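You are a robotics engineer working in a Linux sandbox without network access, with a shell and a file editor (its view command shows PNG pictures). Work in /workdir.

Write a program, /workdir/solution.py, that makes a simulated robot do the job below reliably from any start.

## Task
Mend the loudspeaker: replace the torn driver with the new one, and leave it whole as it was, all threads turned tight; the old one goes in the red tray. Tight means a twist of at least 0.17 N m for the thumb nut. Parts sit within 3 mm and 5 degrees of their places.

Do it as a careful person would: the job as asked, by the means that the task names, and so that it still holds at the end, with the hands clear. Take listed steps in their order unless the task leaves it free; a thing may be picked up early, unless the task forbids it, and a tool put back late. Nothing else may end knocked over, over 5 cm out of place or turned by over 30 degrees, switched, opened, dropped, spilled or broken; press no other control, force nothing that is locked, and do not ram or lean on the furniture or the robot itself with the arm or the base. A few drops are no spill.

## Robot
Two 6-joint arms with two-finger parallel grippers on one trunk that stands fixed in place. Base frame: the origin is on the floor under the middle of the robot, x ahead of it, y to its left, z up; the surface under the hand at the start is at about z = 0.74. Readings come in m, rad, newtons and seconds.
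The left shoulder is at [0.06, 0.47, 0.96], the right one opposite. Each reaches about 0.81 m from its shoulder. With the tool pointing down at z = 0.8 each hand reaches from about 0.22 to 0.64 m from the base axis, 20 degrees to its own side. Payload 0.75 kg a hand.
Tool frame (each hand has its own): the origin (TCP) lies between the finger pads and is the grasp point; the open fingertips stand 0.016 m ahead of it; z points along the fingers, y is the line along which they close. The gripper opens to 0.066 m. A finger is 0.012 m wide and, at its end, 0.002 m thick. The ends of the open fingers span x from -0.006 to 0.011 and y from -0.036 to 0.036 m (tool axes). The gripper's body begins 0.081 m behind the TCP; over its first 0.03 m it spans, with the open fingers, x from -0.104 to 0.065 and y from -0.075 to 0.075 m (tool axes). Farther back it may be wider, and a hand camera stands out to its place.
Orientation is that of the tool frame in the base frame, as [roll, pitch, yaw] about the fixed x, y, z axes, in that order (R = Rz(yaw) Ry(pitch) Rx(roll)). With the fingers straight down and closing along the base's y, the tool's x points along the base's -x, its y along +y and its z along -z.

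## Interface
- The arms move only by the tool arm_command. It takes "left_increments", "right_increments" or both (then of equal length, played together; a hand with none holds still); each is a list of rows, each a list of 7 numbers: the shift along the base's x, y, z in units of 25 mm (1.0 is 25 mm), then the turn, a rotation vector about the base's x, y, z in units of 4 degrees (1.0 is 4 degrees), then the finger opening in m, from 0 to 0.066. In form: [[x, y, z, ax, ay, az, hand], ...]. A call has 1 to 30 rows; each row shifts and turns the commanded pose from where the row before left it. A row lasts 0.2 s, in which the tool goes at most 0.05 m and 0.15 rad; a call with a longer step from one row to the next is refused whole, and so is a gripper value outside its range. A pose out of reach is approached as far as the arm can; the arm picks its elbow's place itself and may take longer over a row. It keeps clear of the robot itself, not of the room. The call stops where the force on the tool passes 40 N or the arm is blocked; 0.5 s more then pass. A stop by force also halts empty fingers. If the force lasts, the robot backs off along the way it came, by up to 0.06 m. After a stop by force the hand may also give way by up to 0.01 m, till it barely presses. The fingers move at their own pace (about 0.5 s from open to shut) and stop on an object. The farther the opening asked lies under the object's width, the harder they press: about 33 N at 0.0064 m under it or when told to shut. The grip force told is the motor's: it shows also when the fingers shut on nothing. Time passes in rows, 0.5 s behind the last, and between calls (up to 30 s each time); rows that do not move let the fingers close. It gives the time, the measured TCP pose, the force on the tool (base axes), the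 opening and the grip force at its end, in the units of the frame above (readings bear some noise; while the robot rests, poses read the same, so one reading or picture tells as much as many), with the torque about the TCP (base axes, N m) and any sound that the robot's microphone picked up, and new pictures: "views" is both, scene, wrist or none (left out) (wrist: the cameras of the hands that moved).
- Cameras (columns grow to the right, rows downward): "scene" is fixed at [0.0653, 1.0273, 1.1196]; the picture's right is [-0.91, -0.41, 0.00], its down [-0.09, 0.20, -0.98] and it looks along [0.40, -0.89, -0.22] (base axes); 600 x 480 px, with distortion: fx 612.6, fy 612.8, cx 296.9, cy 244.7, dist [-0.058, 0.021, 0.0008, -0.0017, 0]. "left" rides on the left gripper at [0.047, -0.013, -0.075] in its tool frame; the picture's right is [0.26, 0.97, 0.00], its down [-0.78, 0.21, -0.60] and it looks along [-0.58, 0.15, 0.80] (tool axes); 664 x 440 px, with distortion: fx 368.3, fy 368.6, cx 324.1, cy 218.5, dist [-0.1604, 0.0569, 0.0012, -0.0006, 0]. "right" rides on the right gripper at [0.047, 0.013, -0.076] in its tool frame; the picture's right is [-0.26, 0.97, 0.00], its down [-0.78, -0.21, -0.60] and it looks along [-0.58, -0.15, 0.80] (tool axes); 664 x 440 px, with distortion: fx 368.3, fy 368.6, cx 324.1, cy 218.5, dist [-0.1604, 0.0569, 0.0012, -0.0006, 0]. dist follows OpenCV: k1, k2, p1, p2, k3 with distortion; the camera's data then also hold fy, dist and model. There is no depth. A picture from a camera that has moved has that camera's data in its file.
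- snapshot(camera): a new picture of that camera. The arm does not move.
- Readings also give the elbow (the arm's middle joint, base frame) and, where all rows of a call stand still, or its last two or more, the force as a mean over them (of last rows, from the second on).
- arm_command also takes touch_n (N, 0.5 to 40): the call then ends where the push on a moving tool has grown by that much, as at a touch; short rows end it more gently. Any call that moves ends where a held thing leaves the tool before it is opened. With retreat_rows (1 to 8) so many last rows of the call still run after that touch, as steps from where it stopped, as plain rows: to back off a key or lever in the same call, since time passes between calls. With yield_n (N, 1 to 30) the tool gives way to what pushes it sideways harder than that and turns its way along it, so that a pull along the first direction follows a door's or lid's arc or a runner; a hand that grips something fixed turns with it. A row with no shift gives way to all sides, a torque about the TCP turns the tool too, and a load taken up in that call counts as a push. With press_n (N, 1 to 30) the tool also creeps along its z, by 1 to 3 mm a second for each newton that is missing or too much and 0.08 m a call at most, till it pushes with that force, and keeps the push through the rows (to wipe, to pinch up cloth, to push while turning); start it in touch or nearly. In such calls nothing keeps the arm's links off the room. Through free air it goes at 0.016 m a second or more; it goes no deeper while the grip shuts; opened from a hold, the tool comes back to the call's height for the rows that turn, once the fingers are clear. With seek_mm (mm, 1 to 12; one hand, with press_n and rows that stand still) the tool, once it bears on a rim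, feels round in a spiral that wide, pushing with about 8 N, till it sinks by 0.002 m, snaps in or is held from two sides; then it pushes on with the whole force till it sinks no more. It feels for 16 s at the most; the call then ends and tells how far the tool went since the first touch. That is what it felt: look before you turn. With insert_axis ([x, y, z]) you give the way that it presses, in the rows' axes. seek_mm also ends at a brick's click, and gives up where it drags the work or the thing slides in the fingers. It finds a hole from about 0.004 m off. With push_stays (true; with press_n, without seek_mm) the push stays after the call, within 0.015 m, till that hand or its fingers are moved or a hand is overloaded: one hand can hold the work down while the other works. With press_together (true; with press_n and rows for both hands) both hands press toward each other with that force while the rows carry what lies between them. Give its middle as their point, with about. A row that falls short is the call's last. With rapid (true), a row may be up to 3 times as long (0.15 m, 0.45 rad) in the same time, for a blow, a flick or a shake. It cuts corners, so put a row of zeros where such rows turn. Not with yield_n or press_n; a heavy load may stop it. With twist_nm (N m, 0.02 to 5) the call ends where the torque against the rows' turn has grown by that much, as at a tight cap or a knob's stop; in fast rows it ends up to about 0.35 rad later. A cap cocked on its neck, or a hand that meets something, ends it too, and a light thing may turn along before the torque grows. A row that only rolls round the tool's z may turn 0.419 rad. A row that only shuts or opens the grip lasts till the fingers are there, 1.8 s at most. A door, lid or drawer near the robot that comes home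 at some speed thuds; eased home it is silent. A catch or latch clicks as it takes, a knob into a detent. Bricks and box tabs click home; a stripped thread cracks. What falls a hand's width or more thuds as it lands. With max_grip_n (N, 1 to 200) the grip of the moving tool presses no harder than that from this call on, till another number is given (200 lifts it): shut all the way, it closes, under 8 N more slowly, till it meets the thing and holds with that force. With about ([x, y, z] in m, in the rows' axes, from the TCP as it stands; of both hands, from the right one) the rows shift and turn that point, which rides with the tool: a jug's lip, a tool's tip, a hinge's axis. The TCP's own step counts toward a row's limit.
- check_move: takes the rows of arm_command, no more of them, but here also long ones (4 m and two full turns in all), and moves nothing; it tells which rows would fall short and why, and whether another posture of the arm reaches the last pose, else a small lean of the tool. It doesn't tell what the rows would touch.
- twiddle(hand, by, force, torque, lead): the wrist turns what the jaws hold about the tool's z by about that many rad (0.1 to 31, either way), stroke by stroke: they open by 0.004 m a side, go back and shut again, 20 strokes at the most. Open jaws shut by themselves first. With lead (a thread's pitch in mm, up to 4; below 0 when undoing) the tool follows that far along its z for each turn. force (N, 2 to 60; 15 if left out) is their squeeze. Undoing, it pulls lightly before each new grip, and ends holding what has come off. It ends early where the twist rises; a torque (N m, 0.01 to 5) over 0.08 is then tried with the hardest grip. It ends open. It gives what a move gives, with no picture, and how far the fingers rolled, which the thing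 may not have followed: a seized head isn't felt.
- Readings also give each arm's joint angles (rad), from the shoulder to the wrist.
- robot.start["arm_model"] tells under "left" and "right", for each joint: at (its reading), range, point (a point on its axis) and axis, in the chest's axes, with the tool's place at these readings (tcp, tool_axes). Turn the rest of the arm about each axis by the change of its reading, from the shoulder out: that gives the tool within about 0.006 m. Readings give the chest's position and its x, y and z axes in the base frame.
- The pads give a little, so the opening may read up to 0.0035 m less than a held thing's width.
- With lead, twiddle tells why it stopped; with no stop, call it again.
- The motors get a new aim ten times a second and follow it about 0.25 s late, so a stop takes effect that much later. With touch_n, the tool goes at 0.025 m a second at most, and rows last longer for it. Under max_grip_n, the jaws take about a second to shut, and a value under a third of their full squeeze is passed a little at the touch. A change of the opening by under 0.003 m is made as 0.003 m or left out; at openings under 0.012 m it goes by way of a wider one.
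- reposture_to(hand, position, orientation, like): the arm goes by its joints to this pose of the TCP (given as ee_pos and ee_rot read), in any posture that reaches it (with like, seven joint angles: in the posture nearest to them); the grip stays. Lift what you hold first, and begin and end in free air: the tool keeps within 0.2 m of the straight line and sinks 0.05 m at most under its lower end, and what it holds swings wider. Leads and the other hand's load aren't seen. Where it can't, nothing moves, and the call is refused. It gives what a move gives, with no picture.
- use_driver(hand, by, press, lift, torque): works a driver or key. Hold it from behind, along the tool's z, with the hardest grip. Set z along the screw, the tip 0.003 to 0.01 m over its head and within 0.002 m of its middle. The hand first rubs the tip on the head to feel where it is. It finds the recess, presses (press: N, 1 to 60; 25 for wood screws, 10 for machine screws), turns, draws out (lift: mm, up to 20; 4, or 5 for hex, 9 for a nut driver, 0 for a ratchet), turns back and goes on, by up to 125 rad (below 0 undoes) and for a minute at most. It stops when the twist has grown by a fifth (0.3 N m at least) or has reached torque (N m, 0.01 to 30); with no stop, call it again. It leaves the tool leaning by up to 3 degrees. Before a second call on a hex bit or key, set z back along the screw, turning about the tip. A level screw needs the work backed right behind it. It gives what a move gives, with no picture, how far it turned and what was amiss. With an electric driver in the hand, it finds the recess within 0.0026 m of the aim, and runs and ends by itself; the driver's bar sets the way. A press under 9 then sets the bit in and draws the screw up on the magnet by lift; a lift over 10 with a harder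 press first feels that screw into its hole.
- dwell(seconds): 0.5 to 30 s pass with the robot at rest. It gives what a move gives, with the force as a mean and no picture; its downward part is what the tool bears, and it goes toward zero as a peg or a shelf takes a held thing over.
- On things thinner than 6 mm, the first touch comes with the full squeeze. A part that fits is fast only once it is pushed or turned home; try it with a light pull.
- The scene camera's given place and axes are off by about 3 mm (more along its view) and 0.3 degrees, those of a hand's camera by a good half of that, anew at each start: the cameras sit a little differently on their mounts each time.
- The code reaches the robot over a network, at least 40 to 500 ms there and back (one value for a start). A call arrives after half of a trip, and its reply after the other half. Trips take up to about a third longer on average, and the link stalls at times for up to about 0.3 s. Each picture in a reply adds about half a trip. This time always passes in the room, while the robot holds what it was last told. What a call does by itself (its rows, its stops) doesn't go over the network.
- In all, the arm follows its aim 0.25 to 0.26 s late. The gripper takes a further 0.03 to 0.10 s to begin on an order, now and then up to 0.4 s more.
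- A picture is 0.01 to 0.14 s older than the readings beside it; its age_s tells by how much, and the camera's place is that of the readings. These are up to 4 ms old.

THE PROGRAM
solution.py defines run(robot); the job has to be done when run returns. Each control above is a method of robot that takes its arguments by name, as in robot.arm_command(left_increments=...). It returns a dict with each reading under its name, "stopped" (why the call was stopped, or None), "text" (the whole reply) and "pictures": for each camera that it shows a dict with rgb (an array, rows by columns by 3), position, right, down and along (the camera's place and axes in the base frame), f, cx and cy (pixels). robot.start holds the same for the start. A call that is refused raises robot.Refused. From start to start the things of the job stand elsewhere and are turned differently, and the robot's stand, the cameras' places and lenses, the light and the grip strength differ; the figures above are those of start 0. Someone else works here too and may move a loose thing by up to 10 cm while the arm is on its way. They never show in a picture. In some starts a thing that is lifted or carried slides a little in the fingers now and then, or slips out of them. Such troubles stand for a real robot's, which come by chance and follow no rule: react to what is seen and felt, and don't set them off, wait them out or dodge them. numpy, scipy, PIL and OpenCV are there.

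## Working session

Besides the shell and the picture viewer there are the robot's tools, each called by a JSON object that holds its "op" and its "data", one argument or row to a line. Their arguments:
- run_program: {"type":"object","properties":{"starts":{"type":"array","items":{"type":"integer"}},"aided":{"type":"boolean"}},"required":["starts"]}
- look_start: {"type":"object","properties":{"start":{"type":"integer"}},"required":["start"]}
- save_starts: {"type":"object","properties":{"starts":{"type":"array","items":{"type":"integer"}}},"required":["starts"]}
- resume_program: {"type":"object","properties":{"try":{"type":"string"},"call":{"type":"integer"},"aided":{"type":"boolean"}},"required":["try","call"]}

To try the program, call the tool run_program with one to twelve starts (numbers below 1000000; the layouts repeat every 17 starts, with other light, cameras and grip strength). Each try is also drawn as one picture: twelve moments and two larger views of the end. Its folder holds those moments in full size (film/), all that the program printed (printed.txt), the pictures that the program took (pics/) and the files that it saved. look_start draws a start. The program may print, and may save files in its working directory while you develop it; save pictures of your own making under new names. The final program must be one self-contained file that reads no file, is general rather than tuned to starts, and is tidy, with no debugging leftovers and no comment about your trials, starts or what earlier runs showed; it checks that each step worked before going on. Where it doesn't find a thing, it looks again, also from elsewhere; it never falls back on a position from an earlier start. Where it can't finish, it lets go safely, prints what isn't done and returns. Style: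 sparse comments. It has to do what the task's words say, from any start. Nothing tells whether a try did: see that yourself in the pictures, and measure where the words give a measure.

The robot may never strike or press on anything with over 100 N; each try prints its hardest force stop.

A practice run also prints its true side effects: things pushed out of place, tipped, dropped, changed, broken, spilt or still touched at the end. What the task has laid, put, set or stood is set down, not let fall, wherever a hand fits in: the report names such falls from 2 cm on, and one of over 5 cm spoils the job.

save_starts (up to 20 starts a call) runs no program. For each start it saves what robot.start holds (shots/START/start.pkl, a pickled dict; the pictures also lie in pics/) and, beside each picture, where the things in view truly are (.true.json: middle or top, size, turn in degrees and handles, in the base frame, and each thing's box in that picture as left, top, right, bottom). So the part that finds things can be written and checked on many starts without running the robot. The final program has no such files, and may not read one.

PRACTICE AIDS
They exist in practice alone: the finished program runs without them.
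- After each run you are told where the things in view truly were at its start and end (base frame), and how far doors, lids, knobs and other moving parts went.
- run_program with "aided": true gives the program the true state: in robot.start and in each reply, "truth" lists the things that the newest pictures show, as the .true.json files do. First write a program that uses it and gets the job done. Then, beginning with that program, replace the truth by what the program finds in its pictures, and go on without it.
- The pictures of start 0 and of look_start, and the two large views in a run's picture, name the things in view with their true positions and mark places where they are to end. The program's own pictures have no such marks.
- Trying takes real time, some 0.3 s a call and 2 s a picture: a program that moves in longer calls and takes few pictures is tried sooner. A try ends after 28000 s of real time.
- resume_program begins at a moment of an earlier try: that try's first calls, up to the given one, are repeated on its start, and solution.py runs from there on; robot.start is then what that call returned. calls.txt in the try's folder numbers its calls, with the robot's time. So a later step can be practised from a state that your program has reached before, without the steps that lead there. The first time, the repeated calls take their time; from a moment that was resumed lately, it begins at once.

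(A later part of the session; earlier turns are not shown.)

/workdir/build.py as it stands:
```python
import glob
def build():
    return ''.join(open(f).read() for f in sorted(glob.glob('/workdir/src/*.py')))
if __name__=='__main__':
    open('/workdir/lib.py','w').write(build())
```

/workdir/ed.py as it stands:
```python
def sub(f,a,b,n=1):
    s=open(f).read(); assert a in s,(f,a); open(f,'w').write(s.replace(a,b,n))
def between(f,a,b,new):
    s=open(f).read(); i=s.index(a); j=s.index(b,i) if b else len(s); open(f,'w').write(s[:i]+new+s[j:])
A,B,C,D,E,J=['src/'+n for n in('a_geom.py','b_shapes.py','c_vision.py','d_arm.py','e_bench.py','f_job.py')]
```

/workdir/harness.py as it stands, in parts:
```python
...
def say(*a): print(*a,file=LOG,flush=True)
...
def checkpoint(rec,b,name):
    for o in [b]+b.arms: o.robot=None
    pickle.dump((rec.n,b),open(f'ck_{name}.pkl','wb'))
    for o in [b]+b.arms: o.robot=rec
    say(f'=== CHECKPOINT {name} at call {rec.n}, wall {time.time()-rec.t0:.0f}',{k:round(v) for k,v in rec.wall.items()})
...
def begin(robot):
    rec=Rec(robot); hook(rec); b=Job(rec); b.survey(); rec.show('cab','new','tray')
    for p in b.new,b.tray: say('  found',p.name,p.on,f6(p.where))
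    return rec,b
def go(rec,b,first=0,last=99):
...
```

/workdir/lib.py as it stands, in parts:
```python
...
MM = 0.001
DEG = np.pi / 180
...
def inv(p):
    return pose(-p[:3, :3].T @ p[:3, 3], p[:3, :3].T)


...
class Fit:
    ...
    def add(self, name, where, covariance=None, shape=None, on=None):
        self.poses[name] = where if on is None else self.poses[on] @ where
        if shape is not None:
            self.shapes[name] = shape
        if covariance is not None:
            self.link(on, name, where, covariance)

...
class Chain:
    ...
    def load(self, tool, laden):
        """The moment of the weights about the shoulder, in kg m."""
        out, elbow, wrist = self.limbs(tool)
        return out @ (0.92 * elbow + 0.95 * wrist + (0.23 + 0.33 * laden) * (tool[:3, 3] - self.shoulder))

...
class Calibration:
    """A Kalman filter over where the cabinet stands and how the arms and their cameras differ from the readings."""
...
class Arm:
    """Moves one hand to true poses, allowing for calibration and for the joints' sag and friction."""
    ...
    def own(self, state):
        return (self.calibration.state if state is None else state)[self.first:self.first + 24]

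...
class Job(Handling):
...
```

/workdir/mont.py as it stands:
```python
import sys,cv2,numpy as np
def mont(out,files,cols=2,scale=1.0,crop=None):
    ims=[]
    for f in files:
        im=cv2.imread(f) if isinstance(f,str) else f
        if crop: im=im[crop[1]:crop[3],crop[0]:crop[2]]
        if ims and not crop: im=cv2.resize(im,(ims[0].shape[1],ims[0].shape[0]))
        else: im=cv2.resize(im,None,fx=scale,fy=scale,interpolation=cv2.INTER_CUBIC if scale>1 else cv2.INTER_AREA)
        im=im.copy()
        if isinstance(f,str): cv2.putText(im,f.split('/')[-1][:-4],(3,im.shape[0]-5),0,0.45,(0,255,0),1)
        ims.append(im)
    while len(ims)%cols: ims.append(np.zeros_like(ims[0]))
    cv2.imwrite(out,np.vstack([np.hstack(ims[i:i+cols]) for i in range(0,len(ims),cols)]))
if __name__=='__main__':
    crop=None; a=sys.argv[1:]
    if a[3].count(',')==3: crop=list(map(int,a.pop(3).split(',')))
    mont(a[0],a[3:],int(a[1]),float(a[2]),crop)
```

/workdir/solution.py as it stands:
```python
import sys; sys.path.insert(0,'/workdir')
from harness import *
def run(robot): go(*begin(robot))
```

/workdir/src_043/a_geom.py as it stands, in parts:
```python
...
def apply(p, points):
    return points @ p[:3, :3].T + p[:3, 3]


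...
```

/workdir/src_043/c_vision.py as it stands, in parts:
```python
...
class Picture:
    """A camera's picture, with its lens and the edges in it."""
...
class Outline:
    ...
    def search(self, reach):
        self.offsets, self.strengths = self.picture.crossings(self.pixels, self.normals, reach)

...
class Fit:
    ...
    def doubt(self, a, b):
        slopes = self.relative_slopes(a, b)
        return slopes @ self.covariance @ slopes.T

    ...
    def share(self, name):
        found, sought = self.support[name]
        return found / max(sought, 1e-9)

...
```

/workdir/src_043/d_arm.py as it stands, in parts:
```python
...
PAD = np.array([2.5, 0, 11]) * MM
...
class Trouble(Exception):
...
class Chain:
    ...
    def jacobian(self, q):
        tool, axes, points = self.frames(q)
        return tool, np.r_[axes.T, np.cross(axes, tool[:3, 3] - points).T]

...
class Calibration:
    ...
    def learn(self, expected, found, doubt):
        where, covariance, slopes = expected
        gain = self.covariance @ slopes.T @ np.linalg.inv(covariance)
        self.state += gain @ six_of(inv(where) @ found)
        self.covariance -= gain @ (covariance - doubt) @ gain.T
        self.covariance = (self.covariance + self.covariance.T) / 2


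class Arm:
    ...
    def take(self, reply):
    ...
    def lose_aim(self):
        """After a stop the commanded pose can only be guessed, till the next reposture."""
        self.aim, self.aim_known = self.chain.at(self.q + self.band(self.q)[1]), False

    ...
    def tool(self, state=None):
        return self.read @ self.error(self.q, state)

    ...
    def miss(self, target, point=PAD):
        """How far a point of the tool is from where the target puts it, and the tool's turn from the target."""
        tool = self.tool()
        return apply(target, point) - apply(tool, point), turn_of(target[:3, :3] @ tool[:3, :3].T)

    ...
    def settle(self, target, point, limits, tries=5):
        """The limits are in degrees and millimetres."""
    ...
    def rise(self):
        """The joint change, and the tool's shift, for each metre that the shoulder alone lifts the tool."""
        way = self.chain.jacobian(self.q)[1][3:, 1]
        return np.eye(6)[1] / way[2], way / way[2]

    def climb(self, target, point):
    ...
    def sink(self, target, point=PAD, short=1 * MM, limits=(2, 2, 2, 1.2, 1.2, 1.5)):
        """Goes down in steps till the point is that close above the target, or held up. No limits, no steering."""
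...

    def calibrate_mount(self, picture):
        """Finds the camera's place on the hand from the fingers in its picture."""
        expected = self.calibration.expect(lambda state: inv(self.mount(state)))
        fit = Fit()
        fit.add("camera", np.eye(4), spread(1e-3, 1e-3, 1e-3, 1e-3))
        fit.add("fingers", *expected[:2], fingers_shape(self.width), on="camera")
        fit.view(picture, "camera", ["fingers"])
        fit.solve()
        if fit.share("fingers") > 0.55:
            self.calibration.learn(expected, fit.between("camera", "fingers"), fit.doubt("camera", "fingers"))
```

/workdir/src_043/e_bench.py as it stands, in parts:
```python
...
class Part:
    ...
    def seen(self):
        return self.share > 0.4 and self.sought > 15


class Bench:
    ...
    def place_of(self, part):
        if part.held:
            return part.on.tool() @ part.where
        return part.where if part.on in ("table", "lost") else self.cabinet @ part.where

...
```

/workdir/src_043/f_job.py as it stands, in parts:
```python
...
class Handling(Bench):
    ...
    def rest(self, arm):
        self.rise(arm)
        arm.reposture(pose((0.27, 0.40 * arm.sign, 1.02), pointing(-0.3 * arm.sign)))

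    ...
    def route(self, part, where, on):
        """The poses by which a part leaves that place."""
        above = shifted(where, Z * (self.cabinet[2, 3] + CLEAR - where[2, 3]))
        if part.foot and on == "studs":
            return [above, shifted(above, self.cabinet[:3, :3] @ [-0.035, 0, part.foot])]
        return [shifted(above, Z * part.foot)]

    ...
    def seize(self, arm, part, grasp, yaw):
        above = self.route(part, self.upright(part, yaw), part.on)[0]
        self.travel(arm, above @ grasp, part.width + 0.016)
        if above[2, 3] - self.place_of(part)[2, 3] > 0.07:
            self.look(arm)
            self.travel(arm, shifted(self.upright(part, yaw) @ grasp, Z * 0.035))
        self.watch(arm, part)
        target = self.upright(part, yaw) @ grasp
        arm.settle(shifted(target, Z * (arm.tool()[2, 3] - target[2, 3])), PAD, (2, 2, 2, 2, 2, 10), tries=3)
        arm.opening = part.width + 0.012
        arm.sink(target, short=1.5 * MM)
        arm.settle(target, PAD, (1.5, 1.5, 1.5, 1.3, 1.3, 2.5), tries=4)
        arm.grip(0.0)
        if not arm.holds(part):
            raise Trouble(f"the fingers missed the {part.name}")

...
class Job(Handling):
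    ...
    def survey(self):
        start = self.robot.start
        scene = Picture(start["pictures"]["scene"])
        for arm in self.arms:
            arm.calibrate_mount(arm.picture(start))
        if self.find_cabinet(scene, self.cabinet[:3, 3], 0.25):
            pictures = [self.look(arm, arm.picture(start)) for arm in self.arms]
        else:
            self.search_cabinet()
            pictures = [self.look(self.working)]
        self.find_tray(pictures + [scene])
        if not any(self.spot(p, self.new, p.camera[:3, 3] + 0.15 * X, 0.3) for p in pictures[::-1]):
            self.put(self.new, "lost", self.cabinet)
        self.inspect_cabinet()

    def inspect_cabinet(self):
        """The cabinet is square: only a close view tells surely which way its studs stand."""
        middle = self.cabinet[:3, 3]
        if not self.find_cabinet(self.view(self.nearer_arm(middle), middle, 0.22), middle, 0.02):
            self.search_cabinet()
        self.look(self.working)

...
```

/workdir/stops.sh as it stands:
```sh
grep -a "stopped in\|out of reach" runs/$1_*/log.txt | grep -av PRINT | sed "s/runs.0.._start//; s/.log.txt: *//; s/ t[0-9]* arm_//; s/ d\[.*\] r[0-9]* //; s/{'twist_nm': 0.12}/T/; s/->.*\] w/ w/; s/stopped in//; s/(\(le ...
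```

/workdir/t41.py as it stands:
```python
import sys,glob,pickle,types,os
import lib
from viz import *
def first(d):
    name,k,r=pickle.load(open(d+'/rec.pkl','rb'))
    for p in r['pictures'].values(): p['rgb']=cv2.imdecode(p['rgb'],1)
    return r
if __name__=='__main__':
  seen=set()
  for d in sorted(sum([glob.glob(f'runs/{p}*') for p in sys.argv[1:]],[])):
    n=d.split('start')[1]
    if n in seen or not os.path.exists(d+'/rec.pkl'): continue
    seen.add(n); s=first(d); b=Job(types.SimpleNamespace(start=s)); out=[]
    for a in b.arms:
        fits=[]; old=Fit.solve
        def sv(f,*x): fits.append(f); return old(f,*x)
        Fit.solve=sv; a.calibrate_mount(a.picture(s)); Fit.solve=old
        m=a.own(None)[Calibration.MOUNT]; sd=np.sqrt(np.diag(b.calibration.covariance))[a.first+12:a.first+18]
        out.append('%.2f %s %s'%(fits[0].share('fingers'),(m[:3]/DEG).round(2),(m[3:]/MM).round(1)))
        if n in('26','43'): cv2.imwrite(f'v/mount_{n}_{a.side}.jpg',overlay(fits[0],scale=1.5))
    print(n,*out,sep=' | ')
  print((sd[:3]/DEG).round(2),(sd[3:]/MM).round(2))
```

View /workdir/v/m.png

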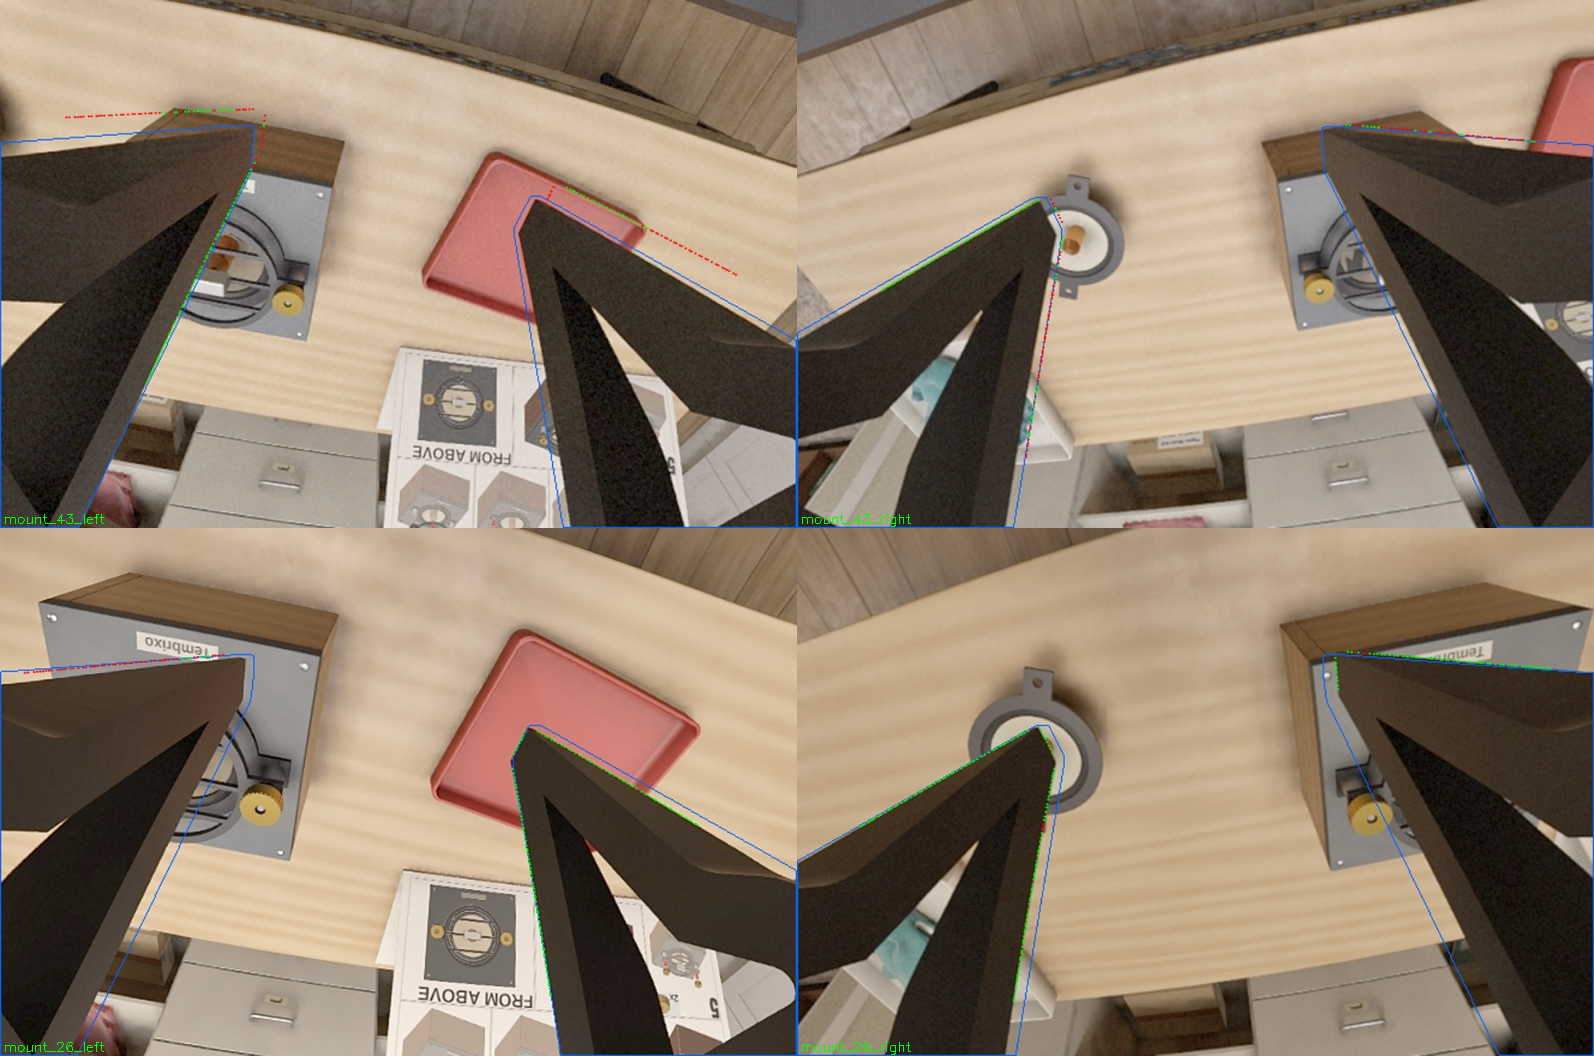

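```bash
cd /workdir && python3 - <<'E'
from ed import *
sub(D,'''    def calibrate_mount(self, picture):
        """Finds the camera's place on the hand from the fingers in its picture."""
''','''    def calibrate_mount(self, reply):
        """Finds the camera's place on the hand from the fingers in its picture. Tells whether they were seen."""
        picture = Picture(reply["pictures"][self.side])
''')
sub(D,'''        if fit.share("fingers") > 0.55:
            self.calibration.learn(expected, fit.between("camera", "fingers"), fit.doubt("camera", "fingers"))
''','''        if fit.share("fingers") > 0.55:
            self.calibration.learn(expected, fit.between("camera", "fingers"), fit.doubt("camera", "fingers"))
        return fit.share("fingers") > 0.55
''')
sub(J,'arm.calibrate_mount(arm.picture(start))','arm.calibrate_mount(start)')
sub('t41.py','a.calibrate_mount(a.picture(s))','a.calibrate_mount(s)')
E
python3 build.py; python3 t41.py 043 041 040 038;  python3 mont.py v/m.png 2 0.8 v/mount_43_left.jpg v/mount_43_right.jpg v/mount_26_left.jpg v/mount_26_right.jpg
```

```text
1 | 0.81 [-0.03  0.01  0.25] [0.3 1.5 1.2] | 0.83 [-0.09 -0.15  0.18] [-1.5  1.9 -3. ]
11 | 0.83 [-0.12  0.13 -0.12] [-1.   2.2 -4.3] | 0.83 [-0.13  0.02  0.05] [ 1.2 -0.1  0.4]
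12 | 0.84 [-0.04 -0.06 -0.08] [-1.3 -0.3 -1.7] | 0.83 [-0.05 -0.19  0.03] [-1.3  1.6  0.9]
14 | 0.83 [-0.06  0.14 -0.12] [-2.1  2.3 -0.2] | 0.85 [-0.2   0.    0.14] [ 0.5  0.7 -1.4]
15 | 0.83 [-0.21  0.07 -0.04] [-1.2  2.2  0.8] | 0.80 [-0.1  -0.11  0.24] [ 0.1  0.1 -1.1]
16 | 0.82 [-0.14  0.11 -0.07] [-0.3  0.5 -2.1] | 0.83 [-0.06 -0.11  0.09] [0.2 1.  1.8]
2 | 0.81 [0.01 0.31 0.11] [ 1.2 -1.8  0.8] | 0.82 [ 0.03 -0.17  0.09] [-1.6  0.3  0.1]
3 | 0.80 [-0.01  0.14 -0.34] [-0.7  2.6  0.4] | 0.84 [-0.13 -0.06  0.15] [ 0.4  0.7 -3.6]
5 | 0.81 [-0.03  0.17  0.04] [ 1.   1.8 -1.2] | 0.83 [-0.11 -0.21  0.08] [-0.7  0.8 -1. ]
6 | 0.79 [0.04 0.01 0.02] [-0.   1.9 -0. ] | 0.82 [-0.09 -0.16  0.14] [-0.6  0.7  0.5]
7 | 0.84 [ 0.05  0.25 -0.08] [0.8 0.4 0.4] | 0.84 [-0.01  0.11 -0.07] [-0.1  0.5 -0.8]
8 | 0.81 [0.05 0.12 0.02] [-1.5  0.5 -0.7] | 0.83 [ 0.11 -0.01  0.05] [ 1.2 -0.5 -1.5]
18 | 0.83 [-0.11  0.2   0.09] [-1.6  0.6 -0.3] | 0.82 [-0.2  -0.06  0.13] [-1.8 -0.5 -1.8]
20 | 0.80 [ 0.08  0.22 -0.08] [-1.  -0.9 -2.2] | 0.83 [-0.18 -0.14 -0.01] [ 1.9  0.8 -1.2]
22 | 0.83 [ 0.05  0.09 -0.23] [-1.2  2.2 -2.4] | 0.81 [-0.03 -0.1   0.03] [-0.1  0.9 -1.6]
23 | 0.80 [-0.14  0.    0.07] [ 0.1  1.3 -3.3] | 0.83 [-0.02 -0.03 -0.04] [ 0.9 -1.3 -1. ]
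24 | 0.83 [0.02 0.18 0.12] [ 1.  -0.8 -2.5] | 0.84 [-0.03 -0.23  0.01] [0.7 0.2 0.2]
25 | 0.82 [-0.05  0.26 -0.13] [-1.2  1.6  0.5] | 0.81 [-0.1  -0.09  0.28] [-2.1  0.3 -2.4]
26 | 0.84 [-0.21  0.2   0.19] [ 0.9  0.3 -1.3] | 0.81 [0.   0.1  0.16] [-0.4  0.1  4.5]
27 | 0.82 [-0.13  0.23 -0.05] [1.1 1.  1.2] | 0.82 [-0.03 -0.08  0.09] [2.  0.1 3.3]
30 | 0.82 [ 0.02  0.29 -0.03] [ 0.9  0.9 -1.5] | 0.84 [-0.14 -0.08  0.  ] [-0.8  0.4 -1.6]
31 | 0.86 [ 0.    0.05 -0.01] [-1.   0.4 -2.7] | 0.84 [ 0.18 -0.12  0.17] [-0.9  0.8  1.1]
32 | 0.83 [-0.15 -0.11  0.2 ] [-2.2  2.1  2.7] | 0.83 [-0.04 -0.07 -0.03] [-0.5 -2.  -1. ]
33 | 0.81 [-0.19  0.32 -0.05] [ 1.5  0.3 -0.7] | 0.79 [-0.04 -0.01 -0.  ] [ 1.1 -1.3 -1.4]
34 | 0.83 [-0.04 -0.04 -0.1 ] [-3.   0.7 -1.6] | 0.80 [-0.02 -0.26 -0.16] [1.  0.4 2.7]
35 | 0.84 [-0.1   0.15 -0.02] [ 0.  1. -2.] | 0.81 [-0.11 -0.15  0.31] [-0.2  0.4 -2.8]
36 | 0.84 [-0.07  0.1  -0.01] [ 0.8  2.9 -3.6] | 0.84 [-0.03 -0.1   0.02] [ 1.5 -0.4  0.4]
37 | 0.83 [-0.11  0.13 -0.23] [0.4 0.8 1.4] | 0.81 [-0.1  -0.07 -0.02] [-0.7 -0.1  1.6]
38 | 0.82 [-0.18  0.06  0.  ] [-1.6  0.5  0.2] | 0.86 [ 0.08 -0.1  -0.04] [ 1.6 -0.9 -3.4]
39 | 0.78 [-0.03  0.13 -0.09] [ 1.1 -0.  -3.7] | 0.84 [-0.07 -0.01  0.11] [ 0.3 -0.2  0.6]
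40 | 0.83 [-0.06  0.15 -0.11] [ 0.5  1.2 -0.5] | 0.82 [-0.02 -0.17  0.28] [-0.6 -0.5 -2. ]
41 | 0.83 [-0.22  0.08  0.04] [-0.1  1.   1. ] | 0.82 [-0.2  -0.16  0.21] [ 0.8  0.7 -0.5]
42 | 0.82 [-0.02  0.22 -0.03] [-0.6  3.2 -5.4] | 0.83 [-0.1   0.05 -0.03] [ 0.7 -0.2 -2.1]
43 | 0.79 [-0.06 -0.01  0.07] [-0.5  0.5 -1.7] | 0.78 [0.1  0.01 0.1 ] [ 0.7  0.5 -0.5]
44 | 0.83 [-0.06  0.24 -0.05] [-2.   1.8 -4.4] | 0.82 [-0.01 -0.24  0.02] [-2.  -0.1 -3. ]
45 | 0.84 [-0.13  0.13  0.16] [-2.7  0.6 -3.8] | 0.86 [-0.11 -0.05  0.04] [-2.5  0.9 -2.7]
46 | 0.79 [-0.03  0.22 -0.  ] [-0.3  2.   0.7] | 0.83 [-0.22 -0.09 -0.02] [ 0.2 -0.2 -2.3]
[0.14 0.15 0.06] [0.28 0.24 0.17]
```

View /workdir/v/m.png

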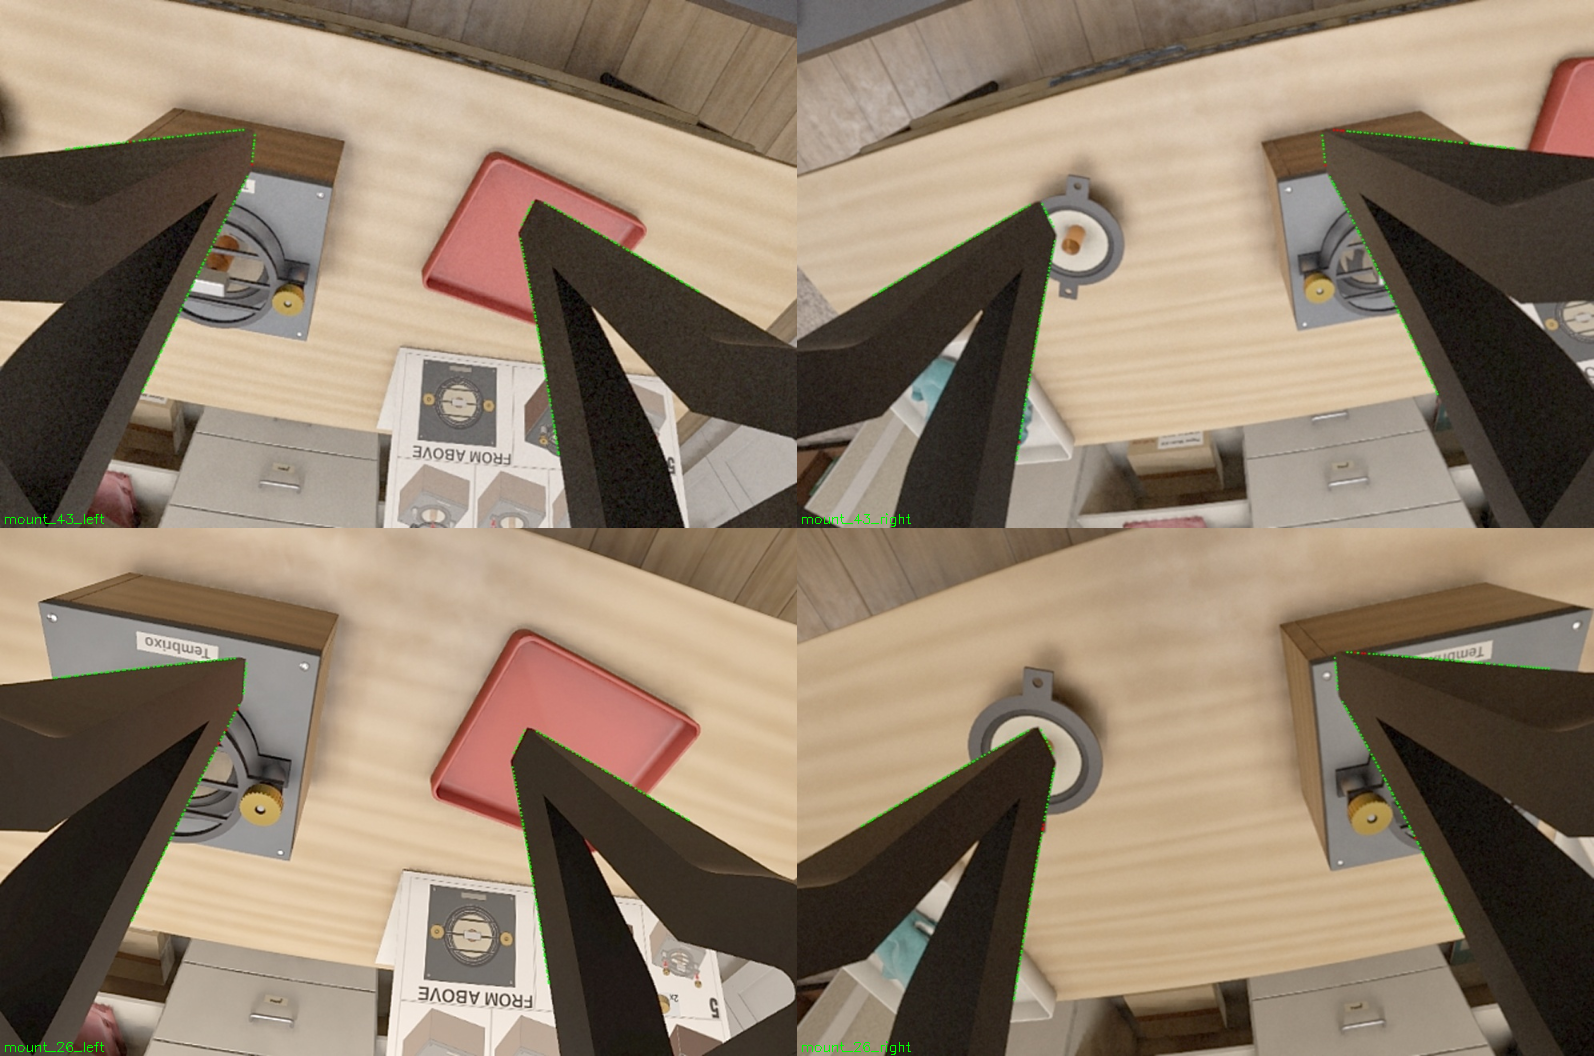

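```bash
cd /workdir && cat > t42.py <<'E'
import sys,glob,pickle
import lib
from viz import *
for d in sys.argv[1:]:
  for i in 0,1,4,7,12:
    try: n,b=pickle.load(open(f'runs/{d}/ck_{i}.pkl','rb'))
    except Exception as e: continue
    out=[]
    for a in b.arms:
        m=a.own(None)[Calibration.MOUNT]; out.append('%s %s'%((m[:3]/DEG).round(2),(m[3:]/MM).round(1)))
    print(d,i,*out,sep=' | ')
  for a in b.arms: print('    off',(a.own(None)[:6]/DEG).round(1),'sag',(a.own(None)[6:12]/DEG).round(1))
E
python3 t42.py 043_start26 043_start40 043_start41 043_start42 043_start27
```

```text
043_start26 | 0 | [-0.16  0.3   0.03] [ 1.7 -0.1  2.2] | [ 0.17 -0.18  0.87] [ 2.4  2.4 -3.4]
043_start26 | 1 | [-0.17  0.29  0.03] [ 1.7 -0.1  2.2] | [-0.01 -0.17  0.89] [ 2.3  2.2 -3.1]
043_start26 | 4 | [-0.17  0.29  0.02] [ 1.7 -0.1  2.2] | [ 0.08 -0.18  0.88] [ 2.3  2.3 -2.9]
043_start26 | 7 | [-0.1   0.28 -0.01] [1.6 0.1 1.7] | [0.2  0.   0.92] [ 1.9  2.4 -2.5]
043_start26 | 12 | [-0.17  0.26 -0.01] [1.6 0.  1.5] | [ 0.11 -0.1   0.91] [ 2.   2.2 -1.9]
    off [ 0.2 -0.6  0.6  1.5 -0.   1.9] sag [ 0.   0.2 -0.8  2.4  0.9  0. ]
    off [-1.5  0.  -0.1  2.2  0.5 -2.7] sag [ 0.   0.   0.4 -1.2 -2.6 -0. ]
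043_start40 | 0 | [-0.05  0.01  0.04] [1.2 0.9 1. ] | [0.16 0.03 0.06] [-1.2 -1.6 -0.9]
043_start40 | 1 | [-0.04  0.03  0.03] [1.1 0.9 0.9] | [0.04 0.02 0.08] [-1.1 -1.3 -1.3]
043_start40 | 4 | [-0.04  0.04  0.03] [1.1 0.9 0.8] | [0.05 0.01 0.08] [-1.1 -1.1 -1.5]
043_start40 | 7 | [-0.02  0.08  0.01] [1.  1.  0.6] | [0.08 0.02 0.08] [-1.  -0.6 -1.9]
043_start40 | 12 | [ 0.02  0.03 -0.01] [1.  1.1 0.5] | [ 0.04 -0.03  0.11] [-0.9 -0.4 -2.1]
    off [ 0.6 -0.2  0.1 -0.3  0.1  2.1] sag [ 0.   0.1  0.3 -0.   0.2 -0. ]
    off [ 0.1 -0.1 -0.1  1.2 -2.3 -1.7] sag [ 0.   0.1  0.  -0.3 -0.1 -0. ]
043_start41 | 0 | [-0.2  -0.03  0.04] [0.1 1.2 0.7] | [-0.21 -0.13  0.2 ] [ 0.7  0.9 -0.9]
043_start41 | 1 | [-0.2  -0.03  0.03] [0.1 1.2 0.7] | [-0.21 -0.08  0.21] [ 0.6  0.9 -0.9]
043_start41 | 4 | [-0.21 -0.03  0.03] [0.1 1.1 0.7] | [-0.18 -0.06  0.21] [ 0.6  0.9 -0.9]
043_start41 | 7 | [-0.19 -0.02  0.04] [0.1 1.2 0.7] | [-0.15 -0.07  0.21] [ 0.6  1.  -0.9]
043_start41 | 12 | [-0.25 -0.03  0.03] [0.1 1.1 0.7] | [-0.16 -0.07  0.21] [ 0.6  1.  -0.8]
    off [ 1.1 -0.8  0.   2.1  1.2  1.9] sag [ 0.   0.3  0.3  0.2 -0.5  0. ]
    off [ 0.7 -0.1  0.2 -0.7  0.2  0.7] sag [ 0.   0.1 -0.5  0.5 -0.9  0. ]
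043_start42 | 0 | [-0.07  0.21 -0.04] [-0.6  3.1 -5.4] | [ 0.14  0.25 -0.05] [ 0.3 -0.3 -1.8]
043_start42 | 1 | [-0.07  0.21 -0.04] [-0.6  3.1 -5.4] | [ 0.06  0.2  -0.05] [ 0.4 -0.2 -1.9]
043_start42 | 4 | [-0.07  0.21 -0.04] [-0.6  3.1 -5.4] | [ 0.03  0.26 -0.03] [ 0.3 -0.3 -1.9]
043_start42 | 7 | [-0.02  0.26 -0.02] [-0.7  3.2 -5.4] | [0.11 0.28 0.01] [ 0.3 -0.4 -1.6]
043_start42 | 12 | [-0.02  0.26 -0.02] [-0.7  3.2 -5.4] | [0.01 0.23 0.02] [ 0.4 -0.4 -1.7]
    off [-1.6  0.1  0.2 -4.8  1.7  4.2] sag [ 0.   0.3 -0.5  0.6 -0.6  0. ]
    off [-1.   0.5 -0.2  3.5  1.6 -2.2] sag [ 0.  -0.2 -0.5  0.7 -0.8  0. ]
043_start27 | 0 | [-0.13  0.09 -0.05] [1.5 0.9 1.7] | [-0.1  -0.04 -0.02] [1.7 0.5 2.2]
043_start27 | 1 | [-0.14  0.08 -0.05] [1.5 0.9 1.7] | [-0.15  0.04  0.02] [1.6 0.4 2.3]
043_start27 | 4 | [-0.15  0.16 -0.03] [1.4 0.9 1.7] | [-0.13  0.04  0.01] [1.5 0.4 2.3]
043_start27 | 7 | [-0.14  0.15 -0.03] [1.4 0.9 1.7] | [-0.12 -0.02  0.05] [1.8 0.2 2.9]
043_start27 | 12 | [-0.18  0.15 -0.04] [1.4 0.8 1.7] | [-0.09  0.01  0.08] [1.8 0.1 3.1]
    off [ 0.6 -0.1  0.3  0.8  2.5 -1.5] sag [ 0.   0.  -0.7  0.6 -0.5  0. ]
    off [ 0.6 -0.2 -0.  -0.1 -0.5 -1.8] sag [ 0.   0.1 -0.1  0.5 -0.3  0. ]
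```

```bash
cd /workdir && python3 - <<'E'
from ed import *
sub(D,'''        if fit.share("fingers") > 0.55:
            self.calibration.learn(expected, fit.between("camera", "fingers"), fit.doubt("camera", "fingers"))
        return fit.share("fingers") > 0.55
''','''        seen = fit.share("fingers") > 0.68
        if seen:
            self.calibration.learn(expected, fit.between("camera", "fingers"), fit.doubt("camera", "fingers"))
        return seen
''')
sub(J,'''        for arm in self.arms:
            arm.calibrate_mount(start)
''','''        unsure = [arm for arm in self.arms if not arm.calibrate_mount(start)]
''')
sub(J,'''        self.inspect_cabinet()

''','''        for arm in unsure:
            self.rest(arm)
            arm.calibrate_mount(self.robot.snapshot(camera=arm.side))
        self.inspect_cabinet()

''')
sub(D,'''        """The joint change, and the tool's shift, for each metre that the shoulder alone lifts the tool."""
        way = self.chain.jacobian(self.q)[1][3:, 1]
        return np.eye(6)[1] / way[2], way / way[2]
''','''        """The joint change for each metre that the shoulder alone lifts the tool, and a steep way close to that."""
        way = self.chain.jacobian(self.q)[1][3:, 1]
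        slant = way[:2] / way[2]
        return np.eye(6)[1] / way[2], np.r_[slant / max(np.linalg.norm(slant) / 0.25, 1), 1]
''')
sub(J,'''        arm.sink(target, short=1.5 * MM)
        arm.settle(target, PAD''','''        if not arm.sink(target, short=1.5 * MM) and arm.miss(target)[0][2] < -5 * MM:
            raise Trouble(f"the fingers were held up above the {part.name}")
        arm.settle(target, PAD''')
E
python3 build.py; for f in runs/043_start*/log.txt; do grep -h "sink False" $f | awk -v f=$f '{print f, $0}' ; done | cut -c1-90 | head -70 | awk '{print $1,$4,$5,$6,$7}' | sed 's/runs.043_start//;s/.log.txt//' | tr '\n' ';'
```

```text
26 [-0.2 -0.6 -1.3] ;26 [-4.1 0.7 -4.6] ;26 [-0.4 -0.2 -0.8] ;26 [-1.1 -1. 0.5] ;26 [ 1.4 0.9 -1.;27 [-1.6 -0.7 -0.4] ;27 [-0.6 -0.3 -0.5] ;27 [-0.1 -0.1 -1.9] ;35 [ 0. -0.3 -0.9];35 [-0.3 0.9 2.1] ;35 [-2.3 0.9 0.8] ;35 [ 0.6 0.7 -1.9];35 [ 0.6 -0.2 0.4];35 [ 0.7 -0.3 0.7];39 [-3. 0.5 -1.6] ;39 [-2.7 0.7 -0.8] ;39 [ 0. 0.2 -2.1];40 [-0.7 1.3 -1.2] ;40 [-1.4 0.3 -0.3] ;40 [-0.4 0.4 -0.6] ;40 [-0.3 0.4 -1. ];40 [-1.3 1.9 -0.1] ;40 [ -8.3 2.8 -11.5];40 [ -6.6 3.3 -11.3];40 [ 0.5 0.8 -1.1];41 [-3.3 -0.9 -1.4] ;41 [-1.5 1.9 -2.2] ;41 [ 0.1 0.4 -1.9];42 [-0.5 0.8 -1.1] ;42 [-1.2 0.6 -1.1] ;42 [ 1. 0.2 -0.7];42 [-0.4 -1.3 -0.8] ;42 [-0.7 -0.4 2.4] ;42 [ 0.8 0.1 -0.4];42 [-0. 0.8 -0.7] ;43 [-3.2 -2.3 -1.8] ;43 [-2.7 -0.1 -1.7] ;43 [ 1.7 0.5 -0.7];44 [-1.4 -0.3 -1.8] ;44 [ 0.7 0.1 -0.7];44 [-0.5 -0.8 -0.6] ;44 [-0.1 1. 0.4] ;45 [-0.7 -1. 1.7] ;45 [-0.7 0.3 0. ];45 [ 0.4 0.4 -1.6];46 [-2. -0.4 0.1] ;46 [0.2 0.2 0.1] ;46 [-0.4 -0.2 -2.6] ;
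```

```bash
cd /workdir && cat > t43.py <<'E'
import glob,re
for f in sorted(glob.glob('runs/*/log.txt')):
    L=open(f,errors='ignore').read().split('\n'); step=''; prev=None
    for i,l in enumerate(L):
        if l.startswith('====='): step=l[6:]
        m=re.match(r'\s+#(\d+) t\d+ \w+ (\w) n(\d+) d\[([^\]]*)\].*-> \[([^\]]*)\].* w([\d.]+)',l)
        if m:
            z=float(m.group(5).split()[2])
            if 'held thing left' in l and float(m.group(6))<5 and float(m.group(4).split()[2])>10:
                nxt=next((x for x in L[i:i+200] if x.startswith('RECOVER')),'')
                print(f.split('/')[1],'#'+m.group(1),step,'n',m.group(3),'dz',m.group(4).split()[2],'rose %.0f'%(z-prev),re.search(r'row \d+',l).group(0),'|',nxt[:40])
            prev=z
E
python3 t43.py
```

```text
013_start0 #47  n 9 dz 74.9 rose 44 row 7 | 
014_start0 #47  n 9 dz 74.4 rose 42 row 7 | 
034_start13 #324 10 screw_on right nut n 5 dz 75.6 rose 59 row 5 | RECOVER right nut baffle [ 0.07 -0.09 -0
034_start3 #388 9 put_on guard n 11 dz 180.5 rose 168 row 11 | RECOVER guard table [ 0.00  0.13 -0.46 |
034_start6 #211 6 put_on new driver n 11 dz 183.7 rose 114 row 7 | RECOVER new driver table [-0.24 -0.11 16
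038_start6 #369 10 put_on guard n 11 dz 176.9 rose 66 row 5 | RECOVER guard table [-0.10  0.05 -134.82
041_start35 #296 7 put_on new driver n 18 dz 180.3 rose 160 row 16 | RECOVER new driver table [-0.37  0.24 15
041_start35 #312 7 put_on new driver n 11 dz 183.5 rose 100 row 7 | RECOVER new driver table [-0.30  0.12 14
043_start30 #59 0 take_off_nut left nut n 5 dz 34.2 rose 22 row 5 | RECOVER left nut lost [ 0.01  0.01 -52.8
043_start41 #234 7 put_on new driver n 11 dz 178.3 rose 74 row 5 | RECOVER new driver table [ 0.13 -0.09 -6
043_start45 #366 11 screw_on right nut n 5 dz 68. rose 58 row 5 | RECOVER right nut baffle [ 0.17 -0.20 -0
```

```bash
cd /workdir && sed -e 's/ and float(m.group(4).split()\[2\])>10/ and float(m.group(4).split()[2])<=10/' t43.py > t44.py && python3 t44.py | head -30; grep -l "has left the fingers" runs/*/log.txt; cat runs/039_*/printed.txt; grep -h -B1 -A0 "seek.*moved" runs/04[03]*/log.txt | grep -A1 "held " | grep seek | cut -c1-170 | head
```

```text
018_start0 #135  n 1 dz 0. rose 2 row 1 | 
040_start24 #66 1 take_off_nut right nut n 26 dz 0.3 rose 2 row 5 | RECOVER right nut studs [ 0.04 -0.07 -2.
041_start26 #99 1 take_off_nut right nut n 26 dz -14.6 rose -1 row 6 | RECOVER right nut studs [-0.16  0.29  0.
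041_start30 #307 2 take_off_guard guard n 30 dz -155.5 rose 10 row 5 | RECOVER guard lost [ 0.32  6.86 24.11 | 
runs/014_start0/log.txt
runs/022_start1/log.txt
The loudspeaker is mended and the torn driver is in the red tray.
The loudspeaker is mended and the torn driver is in the red tray.
    seek #228 torn driver 0.46 [ 0.15  0.02 -5.96 | 467.52 -44.47 908.38] moved [-0.02 -0.04 -0.05 |   0.01  -0.00   0.00]
    seek #232 torn driver 0.49 [-0.42  1.10 29.82 | 416.24 254.73 953.60] moved [-0.00  0.00 -0.00 |  -0.00   0.00   0.00]
    seek #226 torn driver 0.40 [ 0.39 -0.04 -2.61 | 471.44 -48.19 912.56] moved [-0.00 -0.00  0.00 |   0.00   0.00   0.00]
    seek #230 torn driver 0.42 [ 0.13  0.52 30.03 | 397.19 225.15 953.62] moved [-0.00  0.00 -0.01 |  -0.00   0.00  -0.00]
    seek #261 new driver 0.47 [-0.45  0.44  7.85 | 444.76 -332.59 951.69] moved [ 0.00  0.00 -0.00 |   0.00   0.00  -0.00]
    seek #265 new driver 0.49 [-0.34  0.63 -11.48 | 477.98 -35.24 902.25] moved [ 0.00  0.00  0.00 |   0.00  -0.00  -0.00]
    seek #270 new driver 0.48 [-1.19  0.51 -11.57 | 477.04 -34.95 892.97] moved [ 0.00  0.00  0.00 |  -0.00  -0.00   0.00]
    seek #277 new driver 0.48 [-1.82  0.78 -10.99 | 476.48 -34.73 885.52] moved [ 0.00  0.00  0.01 |   0.00  -0.00  -0.00]
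    seek #216 new driver 0.44 [-0.67  0.29 -9.35 | 355.76 -217.60 955.43] moved [-0.00  0.00 -0.01 |  -0.00  -0.01  -0.00]
    seek #219 new driver 0.43 [-0.38  0.81 -5.80 | 419.39  58.39 907.24] moved [ 0.00 -0.00 -0.00 |   0.00   0.00   0.00]
```

```bash
cd /workdir && cat >> harness.py <<'E'
def inject(rec,b,chance,seed=None):
    """practice only: opens the fingers at a random moment of a carry"""
    rng=np.random.default_rng(seed if seed is not None else int(abs(rec.start['left_ee_pos'][0]+rec.start['right_ee_rot'][1])*1e7)%100000)
    st={'left':None,'done':set()}; ol=lib.Job.lift; oc=lib.Arm.call; os_=lib.Job.fetch
    def lift(self,arm,part,source,on):
        key=(part.name,on)
        if key not in st['done']:
            st['done'].add(key)
            if rng.random()<chance(part,on):
                top=self.route(part,source,on)[0][2,3]-source[2,3]
                st.update(left=rng.uniform(0.015,top+0.015 if rng.random()<.7 else top+.06),part=part,on=on); st['d']=st['left']
        return ol(self,arm,part,source,on)
    def call(self,control,**k):
        if st['left'] is not None and control=='arm_command' and st['part'].on is self:
            rows=np.array(k[self.side+'_increments']); d=np.cumsum(np.linalg.norm(rows[:,:3],axis=1)*.025*(np.arange(len(rows))>0))
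            hit=np.flatnonzero(d>st['left'])
            if len(hit):
                i=hit[0]; rows=np.vstack([rows,np.zeros((2,7))])[:i+2]; rows[i:,6]=st['part'].width+.008; st['left']=None
                z0=b.place_of(st['part'])[2,3]; k[self.side+'_increments']=rows.tolist(); oc(self,control,**k); self.lose_aim(); self.opening=rows[-1,6]
                self.take(rec.dwell(seconds=1.5)); T=[]
                for c in self.side,'scene': T+=rec.snapshot(camera=c).get('truth',[])
                word=st['part'].name.split()[-1]; seen=set()
                for t in T:
                    if 'centre' in t and word in t['name'] and tuple(t['centre']) not in seen:
                        seen.add(tuple(t['centre'])); p=apply(inv(b.cabinet),np.array(t['centre']))
                        say('DROP',st['part'].name,'from',st['on'],'at %.0f'%(st['d']/MM),'call',rec.n,'|',t['name'],(p/MM).round(),'tilt',t['tilt'])
                checkpoint(rec,b,'drop%d'%rec.n)
                raise Trouble('a practice drop')
            st['left']-=d[-1]
        return oc(self,control,**k)
    def fetch(self,*a):
        try: return os_(self,*a)
        finally: st['left']=None
    lib.Job.lift,lib.Arm.call,lib.Job.fetch=lift,call,fetch
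E
cat > v/sol_drop.py <<'E'
import sys; sys.path.insert(0,'/workdir')
from harness import *
def run(robot):
    lib.ATTEMPTS=3
    rec,b=begin(robot)
    inject(rec,b,lambda part,on: 0.35 if part in b.nuts and on=='studs' else 0.6)
    go(rec,b)
E
cp v/sol_drop.py solution.py; cp -r src src_044
```

```text
(no output)
```

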